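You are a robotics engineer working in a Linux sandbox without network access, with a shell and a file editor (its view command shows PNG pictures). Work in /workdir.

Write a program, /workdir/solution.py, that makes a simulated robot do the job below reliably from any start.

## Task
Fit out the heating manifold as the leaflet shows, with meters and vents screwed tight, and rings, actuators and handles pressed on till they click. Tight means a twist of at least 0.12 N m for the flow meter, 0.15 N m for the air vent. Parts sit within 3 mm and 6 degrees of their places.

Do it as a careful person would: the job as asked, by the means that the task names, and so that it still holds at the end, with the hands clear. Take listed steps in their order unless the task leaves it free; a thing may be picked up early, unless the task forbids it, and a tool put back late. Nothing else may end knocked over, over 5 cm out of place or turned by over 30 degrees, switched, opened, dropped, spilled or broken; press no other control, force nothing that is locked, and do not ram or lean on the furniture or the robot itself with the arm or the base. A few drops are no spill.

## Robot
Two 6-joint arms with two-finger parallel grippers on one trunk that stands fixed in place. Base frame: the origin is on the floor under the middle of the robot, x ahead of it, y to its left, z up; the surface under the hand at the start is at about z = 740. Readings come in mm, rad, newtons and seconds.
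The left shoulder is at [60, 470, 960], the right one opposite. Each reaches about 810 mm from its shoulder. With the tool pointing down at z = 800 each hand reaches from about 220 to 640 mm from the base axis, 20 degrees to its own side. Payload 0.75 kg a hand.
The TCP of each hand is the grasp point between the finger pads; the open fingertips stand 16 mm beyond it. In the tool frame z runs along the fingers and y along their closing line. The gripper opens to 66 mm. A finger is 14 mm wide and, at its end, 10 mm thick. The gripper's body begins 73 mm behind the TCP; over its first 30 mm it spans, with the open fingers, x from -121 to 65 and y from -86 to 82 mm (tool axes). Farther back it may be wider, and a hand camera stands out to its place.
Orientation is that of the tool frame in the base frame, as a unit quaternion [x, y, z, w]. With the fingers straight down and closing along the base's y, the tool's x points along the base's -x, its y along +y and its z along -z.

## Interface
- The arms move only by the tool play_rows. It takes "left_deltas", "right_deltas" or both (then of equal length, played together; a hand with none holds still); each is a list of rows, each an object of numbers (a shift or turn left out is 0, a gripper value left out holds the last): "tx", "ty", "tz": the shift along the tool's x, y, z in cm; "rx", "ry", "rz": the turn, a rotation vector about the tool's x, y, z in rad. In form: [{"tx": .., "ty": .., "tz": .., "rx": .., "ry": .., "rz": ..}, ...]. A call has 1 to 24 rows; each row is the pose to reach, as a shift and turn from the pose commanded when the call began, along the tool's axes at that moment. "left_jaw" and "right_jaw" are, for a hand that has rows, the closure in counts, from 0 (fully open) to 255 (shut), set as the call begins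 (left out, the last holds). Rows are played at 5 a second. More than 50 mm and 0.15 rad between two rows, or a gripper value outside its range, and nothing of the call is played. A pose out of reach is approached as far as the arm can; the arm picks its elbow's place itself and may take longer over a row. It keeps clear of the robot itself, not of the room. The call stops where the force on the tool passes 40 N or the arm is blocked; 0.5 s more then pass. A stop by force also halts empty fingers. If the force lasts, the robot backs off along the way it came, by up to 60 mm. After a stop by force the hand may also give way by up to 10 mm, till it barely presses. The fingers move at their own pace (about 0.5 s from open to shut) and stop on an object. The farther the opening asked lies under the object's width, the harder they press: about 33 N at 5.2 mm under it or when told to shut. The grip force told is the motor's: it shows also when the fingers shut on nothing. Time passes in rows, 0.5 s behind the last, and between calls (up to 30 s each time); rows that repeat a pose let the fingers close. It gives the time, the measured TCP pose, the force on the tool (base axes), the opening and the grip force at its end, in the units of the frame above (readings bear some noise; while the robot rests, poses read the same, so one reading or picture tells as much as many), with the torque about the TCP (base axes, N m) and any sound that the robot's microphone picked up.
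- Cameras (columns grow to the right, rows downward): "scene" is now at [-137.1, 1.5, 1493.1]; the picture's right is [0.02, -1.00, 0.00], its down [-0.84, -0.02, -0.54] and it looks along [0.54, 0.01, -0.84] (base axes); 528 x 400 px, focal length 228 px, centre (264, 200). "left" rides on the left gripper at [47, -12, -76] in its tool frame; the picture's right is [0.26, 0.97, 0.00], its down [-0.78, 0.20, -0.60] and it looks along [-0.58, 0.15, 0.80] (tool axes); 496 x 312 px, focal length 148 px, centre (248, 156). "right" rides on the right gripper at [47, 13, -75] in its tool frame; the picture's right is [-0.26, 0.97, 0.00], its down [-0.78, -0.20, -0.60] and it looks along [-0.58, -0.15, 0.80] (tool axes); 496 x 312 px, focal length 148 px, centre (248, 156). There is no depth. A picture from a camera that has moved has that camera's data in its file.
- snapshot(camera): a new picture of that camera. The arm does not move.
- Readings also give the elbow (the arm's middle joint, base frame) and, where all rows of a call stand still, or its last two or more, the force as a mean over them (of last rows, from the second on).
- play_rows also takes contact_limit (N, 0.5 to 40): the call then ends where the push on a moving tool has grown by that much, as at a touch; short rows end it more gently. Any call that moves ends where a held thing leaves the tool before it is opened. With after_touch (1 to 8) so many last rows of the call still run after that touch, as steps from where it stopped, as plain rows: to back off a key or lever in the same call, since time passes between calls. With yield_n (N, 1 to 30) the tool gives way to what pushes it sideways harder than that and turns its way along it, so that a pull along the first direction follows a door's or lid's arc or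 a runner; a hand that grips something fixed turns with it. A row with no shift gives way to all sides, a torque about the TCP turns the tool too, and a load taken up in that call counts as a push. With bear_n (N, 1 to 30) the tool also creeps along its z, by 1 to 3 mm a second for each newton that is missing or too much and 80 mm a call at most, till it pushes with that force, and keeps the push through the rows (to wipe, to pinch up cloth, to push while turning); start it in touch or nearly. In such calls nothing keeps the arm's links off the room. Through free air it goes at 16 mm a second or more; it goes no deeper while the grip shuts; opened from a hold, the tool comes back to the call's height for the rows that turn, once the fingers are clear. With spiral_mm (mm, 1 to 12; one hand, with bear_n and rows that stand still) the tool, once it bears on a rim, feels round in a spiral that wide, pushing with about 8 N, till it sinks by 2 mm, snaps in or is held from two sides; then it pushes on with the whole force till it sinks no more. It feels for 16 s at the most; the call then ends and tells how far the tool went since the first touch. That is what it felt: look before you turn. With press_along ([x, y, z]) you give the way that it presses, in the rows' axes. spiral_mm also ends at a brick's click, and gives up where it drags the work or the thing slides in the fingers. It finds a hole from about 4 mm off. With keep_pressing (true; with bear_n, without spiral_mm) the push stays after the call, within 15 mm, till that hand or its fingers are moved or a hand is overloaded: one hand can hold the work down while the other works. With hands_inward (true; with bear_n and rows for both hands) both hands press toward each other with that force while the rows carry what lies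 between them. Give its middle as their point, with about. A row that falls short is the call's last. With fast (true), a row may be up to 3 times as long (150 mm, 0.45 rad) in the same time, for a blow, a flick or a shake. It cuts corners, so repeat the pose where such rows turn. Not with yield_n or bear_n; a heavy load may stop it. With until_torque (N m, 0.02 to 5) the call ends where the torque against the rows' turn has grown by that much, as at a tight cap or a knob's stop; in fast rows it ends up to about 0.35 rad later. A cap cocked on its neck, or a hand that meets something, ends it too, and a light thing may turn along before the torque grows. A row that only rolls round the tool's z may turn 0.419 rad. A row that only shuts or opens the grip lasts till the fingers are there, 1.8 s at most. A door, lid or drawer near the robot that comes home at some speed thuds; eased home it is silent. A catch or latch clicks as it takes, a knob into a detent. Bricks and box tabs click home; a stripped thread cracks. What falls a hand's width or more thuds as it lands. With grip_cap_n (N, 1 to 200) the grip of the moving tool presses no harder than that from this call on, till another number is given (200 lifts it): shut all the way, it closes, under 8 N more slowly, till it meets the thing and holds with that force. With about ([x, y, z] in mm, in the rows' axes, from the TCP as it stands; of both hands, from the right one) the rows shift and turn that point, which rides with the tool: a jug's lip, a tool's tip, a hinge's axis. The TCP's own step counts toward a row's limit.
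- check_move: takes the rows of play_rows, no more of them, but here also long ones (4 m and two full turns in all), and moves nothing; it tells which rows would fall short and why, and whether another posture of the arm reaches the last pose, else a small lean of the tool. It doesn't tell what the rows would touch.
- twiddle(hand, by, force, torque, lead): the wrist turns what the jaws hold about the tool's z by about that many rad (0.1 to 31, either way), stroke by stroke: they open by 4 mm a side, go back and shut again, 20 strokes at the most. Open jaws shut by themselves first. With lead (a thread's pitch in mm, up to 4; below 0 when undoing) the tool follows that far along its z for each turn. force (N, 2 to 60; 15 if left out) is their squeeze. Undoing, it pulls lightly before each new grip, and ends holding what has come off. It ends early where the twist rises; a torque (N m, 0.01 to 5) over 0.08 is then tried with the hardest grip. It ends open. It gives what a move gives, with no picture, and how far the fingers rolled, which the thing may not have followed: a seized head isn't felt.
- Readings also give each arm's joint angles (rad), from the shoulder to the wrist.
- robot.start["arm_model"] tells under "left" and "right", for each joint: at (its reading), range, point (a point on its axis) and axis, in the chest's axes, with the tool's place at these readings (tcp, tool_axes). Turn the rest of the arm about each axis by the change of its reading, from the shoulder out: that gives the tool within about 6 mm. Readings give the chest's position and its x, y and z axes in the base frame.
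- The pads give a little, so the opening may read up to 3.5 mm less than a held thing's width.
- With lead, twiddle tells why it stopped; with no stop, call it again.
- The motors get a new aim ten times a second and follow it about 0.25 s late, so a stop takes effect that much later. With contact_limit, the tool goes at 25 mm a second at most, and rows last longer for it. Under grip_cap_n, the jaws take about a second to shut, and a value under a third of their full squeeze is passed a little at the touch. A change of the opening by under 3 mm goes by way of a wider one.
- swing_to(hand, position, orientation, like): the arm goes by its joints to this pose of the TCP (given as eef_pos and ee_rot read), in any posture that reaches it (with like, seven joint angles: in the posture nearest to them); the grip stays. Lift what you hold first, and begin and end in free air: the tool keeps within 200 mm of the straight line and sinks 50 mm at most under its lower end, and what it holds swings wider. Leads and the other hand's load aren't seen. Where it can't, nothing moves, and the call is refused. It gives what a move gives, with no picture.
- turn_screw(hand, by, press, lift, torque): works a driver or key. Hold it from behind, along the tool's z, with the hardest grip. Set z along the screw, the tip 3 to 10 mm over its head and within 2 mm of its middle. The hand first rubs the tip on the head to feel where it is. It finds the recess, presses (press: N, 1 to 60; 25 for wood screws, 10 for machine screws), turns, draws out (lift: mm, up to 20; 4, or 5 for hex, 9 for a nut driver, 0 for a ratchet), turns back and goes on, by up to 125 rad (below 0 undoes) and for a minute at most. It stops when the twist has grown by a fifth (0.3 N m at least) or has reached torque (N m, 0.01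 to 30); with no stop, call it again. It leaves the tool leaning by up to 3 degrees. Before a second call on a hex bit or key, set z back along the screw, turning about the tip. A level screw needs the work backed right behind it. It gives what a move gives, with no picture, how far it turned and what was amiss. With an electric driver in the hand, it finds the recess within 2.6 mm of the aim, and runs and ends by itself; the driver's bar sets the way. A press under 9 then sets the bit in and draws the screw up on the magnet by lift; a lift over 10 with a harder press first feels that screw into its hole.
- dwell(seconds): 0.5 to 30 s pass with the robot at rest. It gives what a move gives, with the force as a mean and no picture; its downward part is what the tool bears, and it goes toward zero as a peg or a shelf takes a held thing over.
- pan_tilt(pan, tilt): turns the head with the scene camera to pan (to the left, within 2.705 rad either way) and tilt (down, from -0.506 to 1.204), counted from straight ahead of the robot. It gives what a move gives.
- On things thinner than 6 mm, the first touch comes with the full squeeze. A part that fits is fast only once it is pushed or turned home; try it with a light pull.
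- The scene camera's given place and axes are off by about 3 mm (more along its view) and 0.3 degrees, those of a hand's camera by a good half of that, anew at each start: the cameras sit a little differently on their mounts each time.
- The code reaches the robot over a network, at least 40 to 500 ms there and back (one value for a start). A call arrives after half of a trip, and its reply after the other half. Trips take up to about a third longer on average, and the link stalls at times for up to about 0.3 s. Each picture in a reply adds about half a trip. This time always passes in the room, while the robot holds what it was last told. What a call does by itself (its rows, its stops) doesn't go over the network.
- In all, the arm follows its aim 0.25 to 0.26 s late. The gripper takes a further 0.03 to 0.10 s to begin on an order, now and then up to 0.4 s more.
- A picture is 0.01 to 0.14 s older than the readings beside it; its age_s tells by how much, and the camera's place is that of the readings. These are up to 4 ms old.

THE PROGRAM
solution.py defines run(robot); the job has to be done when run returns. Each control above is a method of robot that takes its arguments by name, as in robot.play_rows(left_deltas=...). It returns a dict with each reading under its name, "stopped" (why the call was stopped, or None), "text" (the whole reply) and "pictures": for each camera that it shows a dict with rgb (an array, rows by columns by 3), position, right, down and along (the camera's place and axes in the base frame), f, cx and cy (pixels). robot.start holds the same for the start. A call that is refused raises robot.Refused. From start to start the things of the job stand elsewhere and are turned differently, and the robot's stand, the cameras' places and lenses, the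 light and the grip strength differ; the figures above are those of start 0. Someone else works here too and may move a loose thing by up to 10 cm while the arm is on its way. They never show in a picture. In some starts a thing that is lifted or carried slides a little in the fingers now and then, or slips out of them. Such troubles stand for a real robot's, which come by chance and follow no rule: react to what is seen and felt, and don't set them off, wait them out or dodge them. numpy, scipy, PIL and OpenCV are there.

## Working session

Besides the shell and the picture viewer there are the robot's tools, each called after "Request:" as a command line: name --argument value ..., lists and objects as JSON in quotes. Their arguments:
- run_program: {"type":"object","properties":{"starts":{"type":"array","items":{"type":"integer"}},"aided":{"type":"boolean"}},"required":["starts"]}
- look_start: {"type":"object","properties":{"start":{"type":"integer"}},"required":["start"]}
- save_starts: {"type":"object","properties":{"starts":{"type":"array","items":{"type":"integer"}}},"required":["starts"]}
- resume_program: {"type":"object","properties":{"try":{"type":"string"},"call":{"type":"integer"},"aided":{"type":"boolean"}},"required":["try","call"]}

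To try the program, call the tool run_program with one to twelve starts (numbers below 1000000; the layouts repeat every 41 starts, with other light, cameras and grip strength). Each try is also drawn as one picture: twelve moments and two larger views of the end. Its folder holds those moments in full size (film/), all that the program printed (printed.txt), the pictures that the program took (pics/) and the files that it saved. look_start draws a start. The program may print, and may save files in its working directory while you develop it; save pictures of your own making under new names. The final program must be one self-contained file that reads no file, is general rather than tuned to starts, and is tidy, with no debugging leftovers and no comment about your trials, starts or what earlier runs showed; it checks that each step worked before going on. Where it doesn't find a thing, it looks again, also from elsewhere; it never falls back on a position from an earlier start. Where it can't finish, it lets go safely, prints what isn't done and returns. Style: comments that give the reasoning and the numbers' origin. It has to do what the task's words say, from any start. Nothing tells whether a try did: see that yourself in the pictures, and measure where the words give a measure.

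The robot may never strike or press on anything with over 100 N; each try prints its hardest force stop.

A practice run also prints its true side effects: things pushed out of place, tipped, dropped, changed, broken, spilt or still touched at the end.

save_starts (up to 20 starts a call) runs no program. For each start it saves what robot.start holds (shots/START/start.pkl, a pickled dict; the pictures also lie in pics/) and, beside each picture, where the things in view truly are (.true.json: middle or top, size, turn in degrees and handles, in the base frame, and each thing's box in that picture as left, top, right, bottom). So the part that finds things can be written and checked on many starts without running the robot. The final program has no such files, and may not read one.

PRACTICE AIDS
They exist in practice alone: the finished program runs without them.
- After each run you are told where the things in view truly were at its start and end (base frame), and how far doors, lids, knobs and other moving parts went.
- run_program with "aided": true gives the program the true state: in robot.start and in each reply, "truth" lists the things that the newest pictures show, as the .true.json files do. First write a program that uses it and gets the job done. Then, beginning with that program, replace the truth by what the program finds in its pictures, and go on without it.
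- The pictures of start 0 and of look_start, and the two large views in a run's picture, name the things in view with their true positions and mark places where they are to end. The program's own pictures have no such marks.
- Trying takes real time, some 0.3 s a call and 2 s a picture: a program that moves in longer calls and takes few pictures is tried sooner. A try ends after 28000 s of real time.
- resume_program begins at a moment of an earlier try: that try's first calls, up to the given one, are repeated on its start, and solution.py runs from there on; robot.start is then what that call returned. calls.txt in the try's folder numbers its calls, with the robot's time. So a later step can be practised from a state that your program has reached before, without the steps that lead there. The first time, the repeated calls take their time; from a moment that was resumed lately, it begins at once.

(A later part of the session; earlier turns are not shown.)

```bash
cd /workdir; cat src/a_base.py src/b_arm.py
```

```text
import base64
import itertools
import zlib

import cv2
import numpy as np
from scipy.optimize import least_squares
from scipy.spatial.transform import Rotation

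# Lengths are in mm, angles in rad, forces in N, all in the base frame.
TABLE_Z = 740.0
EX, EY, EZ = np.eye(3)
DEG = np.pi / 180


class Trouble(Exception):
    """A step did not work out; whoever catches this looks again and tries anew."""


def note(*words):
    """Reports progress."""
    print(*words)


# ---------------------------------------------------------------- geometry

def unit(v):
    v = np.asarray(v, float)
    return v / np.maximum(np.linalg.norm(v, axis=-1, keepdims=True), 1e-12)


def norm(v):
    return np.linalg.norm(v, axis=-1)


def turn(rotvec):
    """Rotation matrices from rotation vectors."""
    return Rotation.from_rotvec(rotvec).as_matrix()


def rotvec(matrix):
    return Rotation.from_matrix(matrix).as_rotvec()


def angle(a, b):
    """The angle between two directions."""
    return np.arctan2(norm(np.cross(a, b)), np.sum(np.multiply(a, b), -1))


def swing(a, b):
    """The least rotation that takes direction a to direction b."""
    axis = np.cross(a, b)
    return turn(unit(axis if norm(axis) > 1e-9 else square_to(a)) * angle(a, b))


def square_to(a):
    """Some direction at right angles to a."""
    return unit(np.cross(a, EX if abs(a[0]) < 0.7 else EY))


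def heading(azimuth):
    return np.stack([np.cos(azimuth), np.sin(azimuth), np.zeros_like(azimuth)], -1)


def pose(position=0.0, rotation=np.eye(3)):
    """4 x 4 poses from positions and rotation matrices; either may be a stack."""
    position, rotation = np.asarray(position, float), np.asarray(rotation)
    t = np.zeros(np.broadcast_shapes(position.shape[:-1], rotation.shape[:-2]) + (4, 4))
    t[..., :3, :3], t[..., :3, 3], t[..., 3, 3] = rotation, position, 1
    return t


def inverse(t):
    back = np.swapaxes(t[..., :3, :3], -1, -2)
    return pose(-(back @ t[..., :3, 3:])[..., 0], back)


def apply(t, points):
    return np.asarray(points) @ np.swapaxes(t[..., :3, :3], -1, -2) + t[..., None, :3, 3]


def shifted(t, shift):
    return pose(t[..., :3, 3] + shift, t[..., :3, :3])


def tool_pose(position, along, closing):
    """The pose of a tool whose fingers point along one direction and close along the other."""
    z, y = np.broadcast_arrays(unit(along), closing)
    x = unit(np.cross(y, z))
    return pose(position, np.stack([x, np.cross(z, x), z], -1))


def pointing_down(position, yaw=0.0, lean=(0.0, 0.0)):
    """Fingers down, the hand's camera looking toward yaw; lean tips the fingers toward x and y."""
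    t = tool_pose(position, -EZ, heading(yaw + np.pi / 2))
    return pose(position, turn([lean[1], -lean[0], 0]) @ t[:3, :3])


def between(a, b, fractions):
    """Poses on the straight way from pose a to pose b."""
    s = np.asarray(fractions, float)[:, None]
    return pose(a[:3, 3] + s * (b[:3, 3] - a[:3, 3]),
                a[:3, :3] @ turn(s * rotvec(a[:3, :3].T @ b[:3, :3])))


def apart(a, b):
    """Distance and angle between poses."""
    trace = np.sum(a[..., :3, :3] * b[..., :3, :3], (-1, -2))
    return norm(a[..., :3, 3] - b[..., :3, 3]), np.arccos(np.clip((trace - 1) / 2, -1, 1))
from a_base import *  # DEV

# ---------------------------------------------------------------- the arms

# Link lengths, read off robot.start["arm_model"].
UPPER_ARM = np.array([60.0, 0.0, 300.0])
FOREARM = 300.0
WRIST_TO_TCP = 199.7
MOVING_JOINTS = [0, 1, 3, 4, 5, 6]     # the third of the seven readings is always 0
JOINT_LOW = np.array([-2.9, -1.7, 0.30, -2.9, -1.75, -3.02])      # a little inside the given ranges
JOINT_HIGH = np.array([2.9, 1.2, 3.0, 2.9, 2.15, 3.02])

# Measured with free moves all over the table: a joint ends SAG rad per N m of gravity torque past
# its command, and STICTION rad short of it in the direction in which it last moved.
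SAG = np.array([0.0, 3.2, 2.5, 15.0, 12.0, 0.0]) * 1e-3
STICTION = np.array([4.0, 12.0, 7.5, 2.5, 1.5, 5.5]) * 1e-3

FULL_OPENING = 66.0
FINGER_TIP = 16.0                      # along the tool's z
PALM = -73.0

# Spread of an arm's unknowns from start to start: joint zeros (rad), tilt of its foot (rad),
# shift of its foot (mm), shift (mm) and turn (rad) of its camera on the mount.
CALIBRATION_SPREAD = np.array([0.02] * 3 + [0.035] * 3 + [0.01] * 2 + [1.5] * 3 + [1.5] * 3 + [0.004] * 3)


def finger_half_width(z):
    """A finger at the tool's z: 14 wide and 10 thick at its tip, and growing toward its root."""
    return np.minimum(7 + 0.36 * (FINGER_TIP - z), 29)


def finger_thickness(z):
    return np.clip(3 + 0.45 * (FINGER_TIP - z), 10, 28)


def spin(axis, angles):
    """Rotation matrices about the y axis (1) or the z axis (2)."""
    c, s = np.cos(angles), np.sin(angles)
    i, j = (2, 0) if axis == 1 else (0, 1)
    r = np.zeros(np.shape(angles) + (3, 3))
    r[..., axis, axis], r[..., i, i], r[..., j, j], r[..., j, i], r[..., i, j] = 1, c, c, s, -s
    return r


class Kinematics:
    """One arm's geometry: as the robot reckons it ("nominal") and as it truly is."""

    def __init__(self, side, shoulder, mount):
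        self.sign = 1.0 if side == "right" else -1.0     # the left arm's roll joints are mirrored
        self.shoulder = np.asarray(shoulder, float)
        self.mount = mount                               # the camera's given pose in the tool frame
        self.calibrate(np.zeros(len(CALIBRATION_SPREAD)))

    def calibrate(self, unknowns):
        self.unknowns = unknowns
        self.zeros = unknowns[:6]
        tilt = turn([*unknowns[6:8], 0])
        self.foot = pose(self.shoulder + unknowns[8:11] - tilt @ self.shoulder, tilt)
        self.true_mount = pose(self.mount[:3, 3] + unknowns[11:14], turn(unknowns[14:17]) @ self.mount[:3, :3])

    def links(self, q):
        """Nominal elbow, wrist and tool pose."""
        q = np.asarray(q)
        upper = spin(2, self.sign * q[..., 0]) @ spin(1, q[..., 1])
        elbow = self.shoulder + upper @ UPPER_ARM
        fore = upper @ spin(1, q[..., 2])
        wrist = elbow + FOREARM * fore[..., 2]
        tool = fore @ spin(2, self.sign * q[..., 3]) @ spin(1, q[..., 4]) @ spin(2, self.sign * q[..., 5])
        return elbow, wrist, pose(wrist + WRIST_TO_TCP * tool[..., 2], tool)

    def nominal(self, q):
        return self.links(q)[2]

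    def nominal_joints(self, t):
        """Joint angles (elbow up, wrist bent down) for nominal poses; NaN out of reach."""
        w = t[..., :3, 3] - WRIST_TO_TCP * t[..., :3, 2] - self.shoulder
        upper, crook = norm(UPPER_ARM), np.arctan2(UPPER_ARM[0], UPPER_ARM[2])
        cosine = (np.sum(w * w, -1) - upper ** 2 - FOREARM ** 2) / (2 * upper * FOREARM)
        bend = np.arccos(np.where(np.abs(cosine) <= 1, cosine, np.nan))
        waist = np.arctan2(w[..., 1], w[..., 0])
        shoulder = (np.arctan2(norm(w[..., :2]), w[..., 2]) - crook
                    - np.arctan2(FOREARM * np.sin(bend), upper + FOREARM * np.cos(bend)))
        m = np.swapaxes(spin(2, waist) @ spin(1, shoulder + bend + crook), -1, -2) @ t[..., :3, :3]
        return np.stack([self.sign * waist, shoulder, bend + crook,
                         self.sign * np.arctan2(m[..., 1, 2], m[..., 0, 2]),
                         np.arccos(np.clip(m[..., 2, 2], -1, 1)),
                         self.sign * np.arctan2(m[..., 2, 1], -m[..., 2, 0])], -1)

    def true(self, q):
        """Where the tool truly is at these readings."""
        return self.foot @ self.nominal(q + self.zeros)

    def joints(self, t):
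        """The readings at which the tool truly has these poses."""
        return self.nominal_joints(inverse(self.foot) @ t) - self.zeros

    def reaches(self, t):
        """Whether poses lie in the joints' ranges, away from the wrist's straight (singular) posture."""
        q = self.joints(t)
        return np.all((q >= JOINT_LOW) & (q <= JOINT_HIGH), -1) & (q[..., 4] > 0.25)

    def camera(self, q):
        """Where the hand's camera truly is at these readings."""
        return self.true(q) @ self.true_mount

    def sharpen(self, q, t, angle_spread=6e-4):
        """Joint readings are coarse (steps of 1.5 mrad); the nominal pose t read with them (to 0.1 mm) refines them."""
        poses = self.nominal(q + np.vstack([np.zeros(6), 1e-5 * np.eye(6)]))
        misses = np.hstack([(poses[:, :3, 3] - t[:3, 3]) / 0.1, rotvec(poses[:, :3, :3] @ t[:3, :3].T) / angle_spread])
        slope = (misses[1:] - misses[0]) / 1e-5
        return q - np.linalg.solve(slope @ slope.T + np.eye(6) / 6e-4 ** 2, slope @ misses[0])

    def sag(self, q):
        """How far gravity pulls the joints past their commands (link masses of about 0.8, 0.5, 0.9 kg)."""
        elbow, wrist, tool = self.links(q)
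        hand = wrist + 80 * tool[..., :3, 2]
        upper, fore = self.shoulder + 0.7 * (elbow - self.shoulder), elbow + 0.43 * (wrist - elbow)
        pitch = heading(self.sign * np.asarray(q)[..., 0] + np.pi / 2)
        roll = unit(wrist - elbow)

        def torque(axis, pivot, *masses):
            return sum(np.sum(np.cross(at - pivot, -9.81e-3 * kg * EZ) * axis, -1) for kg, at in masses)

        shoulder = torque(pitch, self.shoulder, (0.8, upper), (0.5, fore), (0.9, hand))
        return SAG * np.stack([0 * shoulder, shoulder, torque(pitch, elbow, (0.5, fore), (0.9, hand)),
                               torque(self.sign * roll, wrist, (0.9, hand)),
                               torque(unit(np.cross(roll, tool[..., :3, 2])), wrist, (0.9, hand)), 0 * shoulder], -1)


def given_camera(picture):
    axes = np.array([picture["right"], picture["down"], picture["along"]]).T
    return pose(picture["position"], Rotation.from_matrix(axes).as_matrix())


def given_tool(reply, side):
    return pose(reply[side + "_eef_pos"], Rotation.from_quat(reply[side + "_ee_rot"]).as_matrix())


class View:
    """A hand camera's picture with the readings that place it."""

    def __init__(self, arm, picture):
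        self.arm, self.opening, self.load = arm, arm.opening, arm.load
        self.rgb = np.asarray(picture["rgb"])
        self.f = picture["f"]
        self.centre = np.array([picture["cx"], picture["cy"]]) - 0.5     # pixel centres lie at whole numbers
        self.q = arm.sharpen(arm.q, given_camera(picture) @ inverse(arm.mount), 1e-4)
        self.place()

    def place(self):
        self.camera = self.arm.camera(self.q)
        self.tool = self.arm.true(self.q)
        self.eye = self.camera[:3, 3]

    def project(self, points):
        """Pixels and depths of points."""
        local = (np.asarray(points) - self.eye) @ self.camera[:3, :3]
        depth = local[..., 2]
        return local[..., :2] / np.maximum(depth, 1e-3)[..., None] * self.f + self.centre, depth

    def rays(self, pixels):
        xy = (np.asarray(pixels) - self.centre) / self.f
        return unit(np.concatenate([xy, np.ones_like(xy[..., :1])], -1) @ self.camera[:3, :3].T)

    def shows(self, point, within):
        pixel, depth = self.project(point)
        return depth > 0 and norm(point - self.eye) < within and np.all(np.abs(pixel - self.centre) < self.centre - 5)

    def hides(self, point):
        """Whether a finger, or what the fingers hold, is in front of a point."""
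        sight = apply(inverse(self.tool), self.eye + np.arange(20, 150, 5)[:, None] * unit(point - self.eye))
        x, y, z = np.abs(sight[:, 0]), np.abs(sight[:, 1]) - self.opening / 2, sight[:, 2]
        if np.any((z < FINGER_TIP + 3) & (x < finger_half_width(z) + 3) & (y > -3) & (y < finger_thickness(z) + 3)):
            return True
        return self.load is not None and self.load.kind.contains(apply(inverse(self.load.pose), sight), 3).any()


class Arm(Kinematics):
    """Moves one arm to true poses, making up for its sag and friction."""

    def __init__(self, robot, side):
        chest = np.array(robot.start["chest position"]).round()
        super().__init__(side, chest + robot.start["arm_model"][side]["point"][1],
                         inverse(given_tool(robot.start, side)) @ given_camera(robot.start["pictures"][side]))
        self.robot, self.side = robot, side
        self.jaw, self.load, self.clicked = 0, None, False
        self.read(robot.start)
        self.forget_command()

    def read(self, reply):
        self.reply = reply
        self.listen(reply)
        self.opening = reply[self.side + "_width"]
        self.force = np.array(reply[self.side + "_ft_force"])
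        self.moment = np.array(reply[self.side + "_moment"])
        self.q = self.sharpen(np.array(reply[self.side + "_joint angles"])[MOVING_JOINTS], given_tool(reply, self.side))
        return reply

    def listen(self, reply):
        self.clicked |= any(sound in reply["text"].partition("heard")[2] for sound in ("snap", "click"))

    @property
    def tool(self):
        return self.true(self.q)

    def forget_command(self):
        """After a stop the command is unknown; take the one that would hold the arm where it is."""
        self.command = self.q - self.sag(self.q)
        self.command_known = False

    def look(self):
        reply = self.robot.snapshot(camera=self.side)
        self.listen(reply)
        return View(self, reply["pictures"][self.side])

    def restate_command(self):
        """Rows count from the last command, so an unknown one is first replaced by the only absolute order there is."""
        if self.command_known:
            return
        t = self.nominal(self.command)
        self.read(self.robot.swing_to(hand=self.side, position=t[:3, 3].tolist(),
                                      orientation=Rotation.from_matrix(t[:3, :3]).as_quat().tolist(),
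                                      like=np.insert(self.command, 2, 0).tolist()))
        self.command_known = not self.reply["stopped"]

    def rows(self, commands, pace=0.13, **options):
        """Plays joint commands, in rows of at most 45 mm and pace rad; returns why it was stopped, or None."""
        commands = np.vstack([self.command, commands])
        distances, rotations = apart(self.nominal(commands[:-1]), self.nominal(commands[1:]))
        counts = np.maximum(distances / 45, rotations / pace).astype(int) + 1
        commands = np.vstack([np.linspace(a, b, count + 1)[1:] for a, b, count in zip(commands, commands[1:], counts)])
        per_call = min(24, int(3 / pace))     # a call's whole turn stays under half a turn
        for first in range(0, len(commands), per_call):
            batch = commands[first:first + per_call]
            rows = [dict(zip(("tx", "ty", "tz", "rx", "ry", "rz"), (*(t[:3, 3] / 10).tolist(), *rotvec(t[:3, :3]).tolist())))
                    for t in inverse(self.nominal(self.command)) @ self.nominal(batch)]
            self.read(self.robot.play_rows(**{self.side + "_deltas": rows, self.side + "_jaw": self.jaw}, **options))
            self.command = batch[-1]
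            if self.reply["stopped"] or "bear_n" in options:
                self.forget_command()
                break
        return self.reply["stopped"]

    def follow(self, path, **options):
        """Takes the joints through a path of readings; returns why it was stopped, or None."""
        self.restate_command()
        path = np.asarray(path)
        lead = STICTION * np.tanh(np.diff(np.vstack([self.q, path]), axis=0) / 0.001)
        commands = path - self.sag(path) + lead
        # The arm creeps on for most of a second; the last command is held, so that readings and pictures show it at rest.
        return self.rows(np.vstack([commands, commands[-1], commands[-1]]), **options)

    def line(self, goal, step=25.0):
        """Joint readings on the straight way to a pose, at most step mm and 0.1 rad apart."""
        distance, rotation = apart(self.tool, goal)
        count = max(1, int(np.ceil(max(distance / step, rotation / 0.1))))
        path = self.joints(between(self.tool, goal, np.arange(1, count + 1) / count))
        if not np.all(np.abs(np.diff(np.vstack([self.q, path]), axis=0)) < 0.6):
            raise Trouble("a pose is out of reach")
        return path

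    def move(self, goal, step=25.0, **options):
        return self.follow(self.line(goal, step), **options)

    def edge(self, goal, step=25.0):
        """A short move. A joint that already leans the right way keeps its lead, so the errors of SAG drop out."""
        self.restate_command()
        path = self.line(goal, step)
        short, slack = path[-1] - self.q, self.command + self.sag(self.q) - self.q
        lead = np.sign(short) * np.clip(np.sign(short) * slack, 0.9 * STICTION, 1.5 * STICTION + 0.005)
        commands = np.where(np.abs(short) > 7e-4, path - self.sag(path) + lead, self.command)
        return self.rows(np.vstack([commands, commands[-1], commands[-1]]))

    def settle(self, goal, along, tolerance=0.6, leeway=1.4):
        """Nudges the tool till it is within a tolerance of a line through the goal, and within a leeway along it.

        The joints stick and slip by a millimetre or two, so that may take several goes.
        """
        for nudge in range(8):
            miss, eased = self.tool[:3, 3] - goal[:3, 3], max(1, nudge / 4)
            level = abs(miss @ along) < leeway * eased
            if level and norm(np.cross(miss, along)) < tolerance * eased and apart(self.tool, goal)[1] < 0.014 * eased:
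                return
            if norm(self.force) > 17:      # more than friction explains: it bears on something
                return
            if self.edge(shifted(goal, level * (miss @ along) * along)):
                raise Trouble("a nudge was stopped: %s" % self.reply["stopped"])

    def roll(self, by, pace, **options):
        """Turns the tool about its z and leaves the other joints' commands alone; returns how far it went."""
        self.restate_command()
        before = self.q[5]
        self.rows(self.command + by * self.sign * np.eye(6)[5], pace, **options)
        return (self.q[5] - before) * self.sign

    def stay(self, count=1, **options):
        return self.rows(np.tile(self.command, (count, 1)), **options)

    def aim_jaws(self, opening):
        """Sets the opening that the fingers take during the next rows."""
        self.jaw = int(round(np.clip(255 * (1 - opening / FULL_OPENING), 0, 255)))

    def grip(self, opening):
        self.aim_jaws(opening)
        self.stay()
```

```bash
cd /workdir; cat src/d_kit.py src/e_net.py
```

```text
from c_calib import *  # DEV

# ---------------------------------------------------------------- the kit's shapes
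#
# All sizes were measured in the hand cameras' pictures. A solid is the 32 corners of a prism.

def post(radius, low, high, at=(0.0, 0.0)):
    """An upright cylinder."""
    rim = radius * heading(np.arange(16) * np.pi / 8) + [*at, 0]
    return np.vstack([rim + low * EZ, rim + high * EZ])


def block(xs, ys, zs):
    """A box between two x, two y and two z."""
    return np.tile([[x, y, z] for x in xs for y in ys for z in zs], (4, 1)).astype(float)


class Kind:
    """A kind of loose part. Its frame sits at its middle, z from foot to top, y along a handle's wings.

    stack: its sections as (radius, from, to), measured from the foot; for a handle, half its
    thickness and half its span take the radius' place.
    holds: heights above the foot at which the fingers may take it, the best first.
    rests: tilts (degrees) at which it stays on a table, each with how little use that is for fitting it.
    """

    def __init__(self, index, name, stack, holds, rests):
        self.index, self.name, self.holds, self.rests = index, name, holds, rests
        self.winged = len(stack[0]) == 4
        self.length = max(section[-1] for section in stack)
        self.stack = np.array(stack, float)
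        self.stack[:, -2:] -= self.length / 2
        self.solids = np.array([block((-s[0], s[0]), (-s[1], s[1]), s[2:]) if self.winged else post(*s)
                                for s in self.stack])
        self.points = np.unique(self.solids.reshape(-1, 3), axis=0)
        self.radius = norm(self.points[:, :2]).max()
        steps = 2 if self.winged else 36
        self.symmetries = pose(np.zeros(3), turn(np.arange(steps)[:, None] * 2 * np.pi / steps * EZ))

    def lowest(self, rotation):
        """How far its lowest point lies under its middle."""
        return -(rotation[..., 2, :] @ self.points.T).min(-1)

    def contains(self, points, margin):
        """Which points, given in its frame, lie in it or within a margin of it."""
        x, y, z = np.asarray(points).T
        return np.any([(np.maximum(abs(x) - s[0], abs(y) - s[1]) if self.winged else np.hypot(x, y) - s[0]) < margin
                       for s in self.stack] & (z > self.stack[:, -2:-1] - margin) & (z < self.stack[:, -1:] + margin), 0)


HANDLE_STACK = [(6.5, 7.5, 0, 17), (4, 26, 7, 21)]
METER = Kind(0, "flow meter", [(9.5, 0, 13.5), (13, 13.5, 21), (9.75, 21, 36), (7, 36, 72)], (48, 56, 66, 30, 17, 3), {0: 0, 95: 2})
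RING = Kind(1, "lock ring", [(14.5, 0, 13)], (6.5, 9), {0: 0})
INSERT = Kind(2, "valve insert", [(9.3, 0, 13.5), (11.4, 13.5, 23), (5, 23, 31)], (17, 20), {0: 0, 81: 2, 147: 6})
ACTUATOR = Kind(3, "actuator", [(19.5, 0, 52.5)], (36, 24), {0: 0, 90: 2, 180: 4})
VENT = Kind(4, "air vent", [(7.75, 0, 12.5), (11, 12.5, 21), (15.2, 21, 59), (4.25, 59, 67)], (40, 52, 27), {0: 0.3, 87: 2})
THERMOMETER = Kind(5, "thermometer", [(4.25, 0, 21.5), (19, 21.5, 34)], (27, 30, 9), {0: 0.8, 56: 0.8, 90: 2, 180: 4})
BLUE_HANDLE = Kind(6, "blue handle", HANDLE_STACK, (12, 8, 16), {0: 0, 90: 2, 180: 4})
RED_HANDLE = Kind(7, "red handle", HANDLE_STACK, (12, 8, 16), {0: 0, 90: 2, 180: 4})
CAP = Kind(8, "inlet cap", [(19, 0, 20)], (10, 13), {0: 0, 90: 0.5, 180: 4})
KINDS = [METER, RING, INSERT, ACTUATOR, VENT, THERMOMETER, BLUE_HANDLE, RED_HANDLE, CAP]

# What else the nets know, numbered on from the kinds: the tops of the manifold's ports, wells and
# stems, its two ends, the board's sleeves, small packs, and a foot corner of a standing leaflet.
PORT, WELL, STEM, INLET, PLUG, SLEEVE, PACK, CORNER = range(9, 17)
CLASSES = 17

# The manifold's frame lies on the table under the middle ports. x runs along the bars, away from
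# the inlets; the blue bar lies at y = -48 and z = 60, the red one at y = 48 and z = 80.
BLUE_BAR, RED_BAR = BARS = np.array([[0, -48.0, 60], [0, 48.0, 80]])
LOOPS = (50, 0, -50)

# Each bar's features as (class, place along the bar, top above its axis, radius).
BAR_FEATURES = ([(PORT, x, 34, 14.5) for x in LOOPS] + [(PORT, 100, 34, 12), (WELL, -100, 42, 9),
                (STEM, -153, 41, 4), (INLET, -194, 0, 0), (PLUG, 127, 0, 0)])
MANIFOLD_MARKS = [(mark, bar + [x, 0, top]) for bar in BARS for mark, x, top, _ in BAR_FEATURES]
MANIFOLD_SOLIDS = np.array(
    [post(radius, 0, bar[2] + top, (x, bar[1])) for bar in BARS for _, x, top, radius in BAR_FEATURES if radius]
    + [post(9, 0, bar[2] + 32, (-153, bar[1])) for bar in BARS]
    + [block(xs, bar[1] + np.array([-r, r]), (0, bar[2] + r)) for bar in BARS
       for xs, r in (((-194, -177), 16.5), ((-177, 130), 21))]
    + [block((x - 14, x + 14), (-96, 96), (0, 7)) for x in (-85, 85)])

# The kit's board has its frame on the table under its middle. Sleeves as (x, y, radius, top).
BOARD_HALF = np.array([132.5, 170.0])
BOARD_HEIGHT = 14.0
SLEEVES = ([(x, y, 13.5, 30) for x in (36, -32) for y in (134, 76.5, 19)]
           + [(104, y, 12, 30) for y in (-76, -139.5)] + [(36, y, 8.5, 37) for y in (-55, -129)])
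BOARD_MARKS = [(SLEEVE, pose([x, y, top])) for x, y, _, top in SLEEVES]
BOARD_SOLIDS = np.array([block(*np.outer(BOARD_HALF, [-1, 1]), (0, BOARD_HEIGHT))]
                        + [post(radius, 0, top, (x, y)) for x, y, radius, top in SLEEVES])

# A leaflet is a tent card, 420 wide, 193 deep and 265 high: here a stair that encloses it, with x
# along its foot from a corner and y toward its back.
LEAFLET_SOLIDS = np.array([block((-5, 425), (96.5 * z / 265 - 14, 200), (0, z + 8)) for z in np.linspace(20, 265, 13)])

TRUNK_FRONT = 130.0


class Seat:
    """A part's place on the manifold.

    middle: where the part's middle ends up. entry: the length over which it slides in a close fit.
    guide: the length before that over which it passes loosely over something.
    thread: the last part of the entry, which is covered by screwing. torque: what counts as tight.
    """

    def __init__(self, kind, bar, along, height, entry, guide=0.0, clicks=False, thread=0.0, torque=0.0):
        self.kind, self.entry, self.mouth = kind, entry, entry + guide
        self.clicks, self.thread, self.torque = clicks, thread, torque
        self.name = "%s on the %s bar at %d" % (kind.name, "red" if bar[1] > 0 else "blue", along)
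        self.middle = bar + [along, 0, height]
        # Caps point out of the inlets; the others stand upright, handles in line with their bar.
        self.local = pose(self.middle, turn(-np.pi / 2 * EY if kind is CAP else np.pi / 2 * EZ))
        self.filled = False      # a part sits here
        self.done = False        # ... and is known to be home, clicked in or screwed tight
        self.turned = 0.0        # how far it has been screwed in


def leaflet_steps():
    """The seats in the leaflet's order."""
    return ([Seat(METER, RED_BAR, x, 56, 14, thread=5, torque=0.12) for x in LOOPS]
            + [Seat(RING, RED_BAR, x, 48, 14.5, guide=36, clicks=True) for x in LOOPS]
            + [Seat(INSERT, BLUE_BAR, x, 36, 13.5) for x in LOOPS]
            + [Seat(ACTUATOR, BLUE_BAR, x, 52, 9, guide=17, clicks=True) for x in LOOPS]
            + [Seat(VENT, bar, 100, 54, 13.5, thread=4, torque=0.15) for bar in BARS[::-1]]
            + [Seat(THERMOMETER, bar, -100, 38, 21) for bar in BARS[::-1]]
            + [Seat(kind, bar, -153, 41, 10.5, clicks=True) for kind, bar in zip((BLUE_HANDLE, RED_HANDLE), BARS)]
            + [Seat(CAP, bar, -187.5, 0, 16.5) for bar in BARS[::-1]])
from d_kit import *  # DEV

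# ---------------------------------------------------------------- finding things in a picture
#
# Two small convolutional nets, trained on pictures of the kit, do the seeing: the finder proposes
# where things are, and the refiner corrects a guessed pose from a cut-out around it.

class Net:
    """A layer (weights, biases) folds square cells into one; (weights, biases, weights) is a residual block."""

    def __init__(self, layers):
        self.layers = layers

    def __call__(self, pictures, conditions):
        x = pictures.astype(np.float32) * np.float32(4 / 255) - np.float32(1.8)
        for weights, biases, *back in self.layers:
            count, rows, columns, depth = x.shape
            side = round((len(weights) / depth) ** 0.5)
            if back:
                padded = np.pad(x, ((0, 0), (side // 2,) * 2, (side // 2,) * 2, (0, 0)))
                cells = np.lib.stride_tricks.sliding_window_view(padded, (side, side), (1, 2)).transpose(0, 1, 2, 4, 5, 3)
            else:
                cells = x.reshape(count, rows // side, side, columns // side, side, depth).swapaxes(2, 3)
            y = (cells.reshape(-1, len(weights)) @ weights).reshape(*cells.shape[:3], -1)
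            y += (conditions.astype(np.float32) @ biases)[:, None, None]
            x = x + (np.maximum(y, 0).reshape(-1, y.shape[3]) @ back[0]).reshape(x.shape) if back else y
        return x


def chart_rays(points, distance):
    """Rays (in the chart's axes) through points of a stereographic chart, given in pixels from its middle.

    This projection keeps shapes, so a part looks alike anywhere in the wide picture; things at
    the given distance get one pixel a millimetre.
    """
    p = points / (2 * distance)
    stretch = 1 + p[..., :1] ** 2 + p[..., 1:] ** 2
    return np.concatenate([2 * p, 2 - stretch], -1) / stretch


def chart(view, axes, distance, points):
    """The picture redrawn at these points of a chart about the ray axes[:, 2]."""
    rays = chart_rays(points, np.float32(distance)) @ (axes.T @ view.camera[:3, :3]).astype(np.float32)
    source = rays[..., :2] / np.maximum(rays[..., 2:], 0.05) * np.float32(view.f) + view.centre.astype(np.float32)
    return cv2.remap(view.rgb, source, None, cv2.INTER_LINEAR)


def pixel_grid(corner, size):
    return np.dstack(np.meshgrid(*(np.arange(n, dtype=np.float32) + np.float32(c) for c, n in zip(corner, size))))


def is_winged(mark):
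    return (mark == BLUE_HANDLE.index) | (mark == RED_HANDLE.index)


class Sighting:
    """A pose of a thing of class mark. weight and axis_weight are the inverse covariances of middle and axis."""

    def __init__(self, mark, middle, axis=EZ, wing=EY, spread=10.0, axis_spread=1.0):
        self.mark, self.middle, self.axis, self.wing = mark, middle, axis, wing
        self.weight, self.axis_weight = np.eye(3) / spread ** 2, np.eye(3) / axis_spread ** 2
        self.evidence = -3.0     # the finder's log odds for it
        self.seen = 0.0          # how sure the refiner is that the thing is there
        self.blur = 0.0          # how unsure it is of the pose, for choosing between two readings

    @property
    def pose(self):
        """A round part's y is taken level, as fingers can best close on it that way."""
        return tool_pose(self.middle, self.axis, self.wing if is_winged(self.mark) else np.cross(EZ, self.axis) + 1e-6 * EY)


class Eyes:
    # Pixels a millimetre in the refiner's cut-out, so that each class about fills it.
    ZOOM = np.array([0.76, 1.6, 1.5, 0.88, 0.8, 1.15, 1.02, 1.02, 1.25, 1.3, 1.5, 1.5, 1.0, 1.0, 1.3, 0.6, 0.7])
    CUT_OUT = pixel_grid((-31.5, -31.5), (64, 64))
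    CONE = 55 * DEG      # the finder looks this far from straight down

    def __init__(self):
        self.finder, self.refiner = map(Net, unpack_nets())

    def propose(self, view):
        """Rough poses of whatever the picture shows."""
        axes, distance = np.diag([1.0, -1.0, -1.0]), 1.1 * (view.eye[2] - TABLE_Z - 35)
        rays = view.rays(pixel_grid((0, 0), np.array(view.rgb.shape[1::-1]) // 8 + 1) * 8).reshape(-1, 3) @ axes
        rays = rays[rays[:, 2] > np.cos(self.CONE)]
        if len(rays) < 100:
            return []
        points = 2 * distance * rays[:, :2] / (1 + rays[:, 2:])
        points = pixel_grid(points.min(0), (np.ptp(points, axis=0) // 8 + 2) * 8)
        out = self.finder(chart(view, axes, distance, points)[None], np.ones((1, 1)))[0]
        # For each cell of 8 x 8 pixels and each class: evidence, shift, scale, axis, doubled wing angle.
        out = out.reshape(*out.shape[:2], CLASSES, 9)
        evidence = np.ascontiguousarray(out[..., 0])
        found = []
        for row, column, mark in np.argwhere((evidence > -1.5) & (evidence == cv2.dilate(evidence, np.ones((3, 3))))):
            o = out[row, column, mark].astype(float)
            ray = chart_rays(points[8 * row, 8 * column] + 3.5 + 8 * o[1:3], distance)
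            local, half = axes @ swing(EZ, ray), np.arctan2(o[8], o[7]) / 2
            wing, sight = local @ heading(half), axes @ ray
            found.append(Sighting(mark, view.eye + sight * distance * 2 / (1 + ray[2]) * np.exp(-o[3] / 5),
                                  unit(local @ o[4:7]), unit(wing - sight * wing[2] / sight[2])))
            found[-1].evidence = o[0]
        return found

    def refine(self, view, guesses, rounds=2):
        """Corrected sightings, one for each guess."""
        for _ in range(rounds):
            guesses = [better for first in range(0, len(guesses), 8) for better in self.correct(view, guesses[first:first + 8])]
        return guesses

    def best_reading(self, view, kind, poses):
        """The surest and sharpest sighting of a part from several guessed poses; the first has a head start."""
        sightings = self.refine(view, [Sighting(kind.index, t[:3, 3], t[:3, 2], t[:3, 1]) for t in poses], 4)
        return min(sightings, key=lambda s: s.blur - 4 * np.log(s.seen) - (s is sightings[0]))

    def correct(self, view, guesses):
        """One round. Each cut-out is turned so that the guessed axis points up, and is also read mirrored."""
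        pictures, conditions, charts = [], [], []
        for guess in guesses:
            ray, distance, mark = unit(guess.middle - view.eye), norm(guess.middle - view.eye), guess.mark
            axis = -guess.axis if mark == RING.index and guess.axis @ ray > 0 else guess.axis
            down = unit((np.cross(ray, guess.wing) if is_winged(mark) else ray * (axis @ ray) - axis) + 1e-6 * square_to(ray))
            down = -down if down @ axis > 0 else down
            axes = np.column_stack([np.cross(down, ray), down, ray])
            picture = chart(view, axes, distance * self.ZOOM[mark], self.CUT_OUT)
            a, w = axis @ axes, guess.wing @ axes * is_winged(mark)
            w = -w if w[0] < 0 else w
            for mirror in (1, -1):
                condition = np.zeros(3 * CLASSES + 4)
                condition[mark:3 * CLASSES:CLASSES] = 1, a[1], a[2]
                condition[-4:] = mirror * a[0], w[0], mirror * w[2], 100 / distance - 0.6
                pictures.append(picture[:, ::mirror])
                conditions.append(condition)
            charts.append((axes, distance, a, w))
        out = self.refiner(np.array(pictures), np.array(conditions)).reshape(len(guesses), 2, -1).astype(float)
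        # Outputs: evidence, shift (in 4 pixels), log range (in 1/12), change of axis and of wing
        # (in 1/4), and the log spreads of shift, range, axis across the ray and axis along it.
        out[:, 1, [1, 4, 8, 9]] *= -1
        better = []
        for guess, (axes, distance, a, w), o in zip(guesses, charts, out.mean(1)):
            zoom, mark = self.ZOOM[guess.mark], guess.mark
            distance_now = distance * np.exp(np.clip(o[3] / 12, -0.3, 0.3))
            s = Sighting(mark, view.eye + axes @ chart_rays(4 * o[1:3], distance * zoom) * distance_now, guess.axis)
            if not PORT <= mark <= PACK:
                s.axis = unit(axes @ (a + o[4:7] / 4))
            if is_winged(mark):
                s.wing = unit(axes @ (w + o[7:10] / 4))
            # The calibration leaves 0.3 mm and 0.15 degrees, on top of what the net expects of itself.
            spread = np.exp(np.clip(o[10:] - 1.5, -5, 2))
            across = np.hypot(3 * spread[0] / zoom, 0.3 + 0.0025 * distance)
            s.weight = axes / np.array([across, across, distance * np.hypot(spread[1] / 9, 0.012)]) ** 2 @ axes.T
            s.axis_weight = axes / np.hypot(spread[[2, 2, 3]] / 4, 0.02) ** 2 @ axes.T
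            s.evidence, s.seen, s.blur = guess.evidence, 1 / (1 + np.exp(-np.clip(o[0], -20, 20))), o[10:].sum()
            better.append(s)
        return better


def unpack_nets():  # DEV
    import pickle, os  # DEV
    return [pickle.load(open('/workdir/ml/' + n, 'rb')) for n in os.environ.get('NETS', 'D.pkl,F.pkl').split(',')]  # DEV
```

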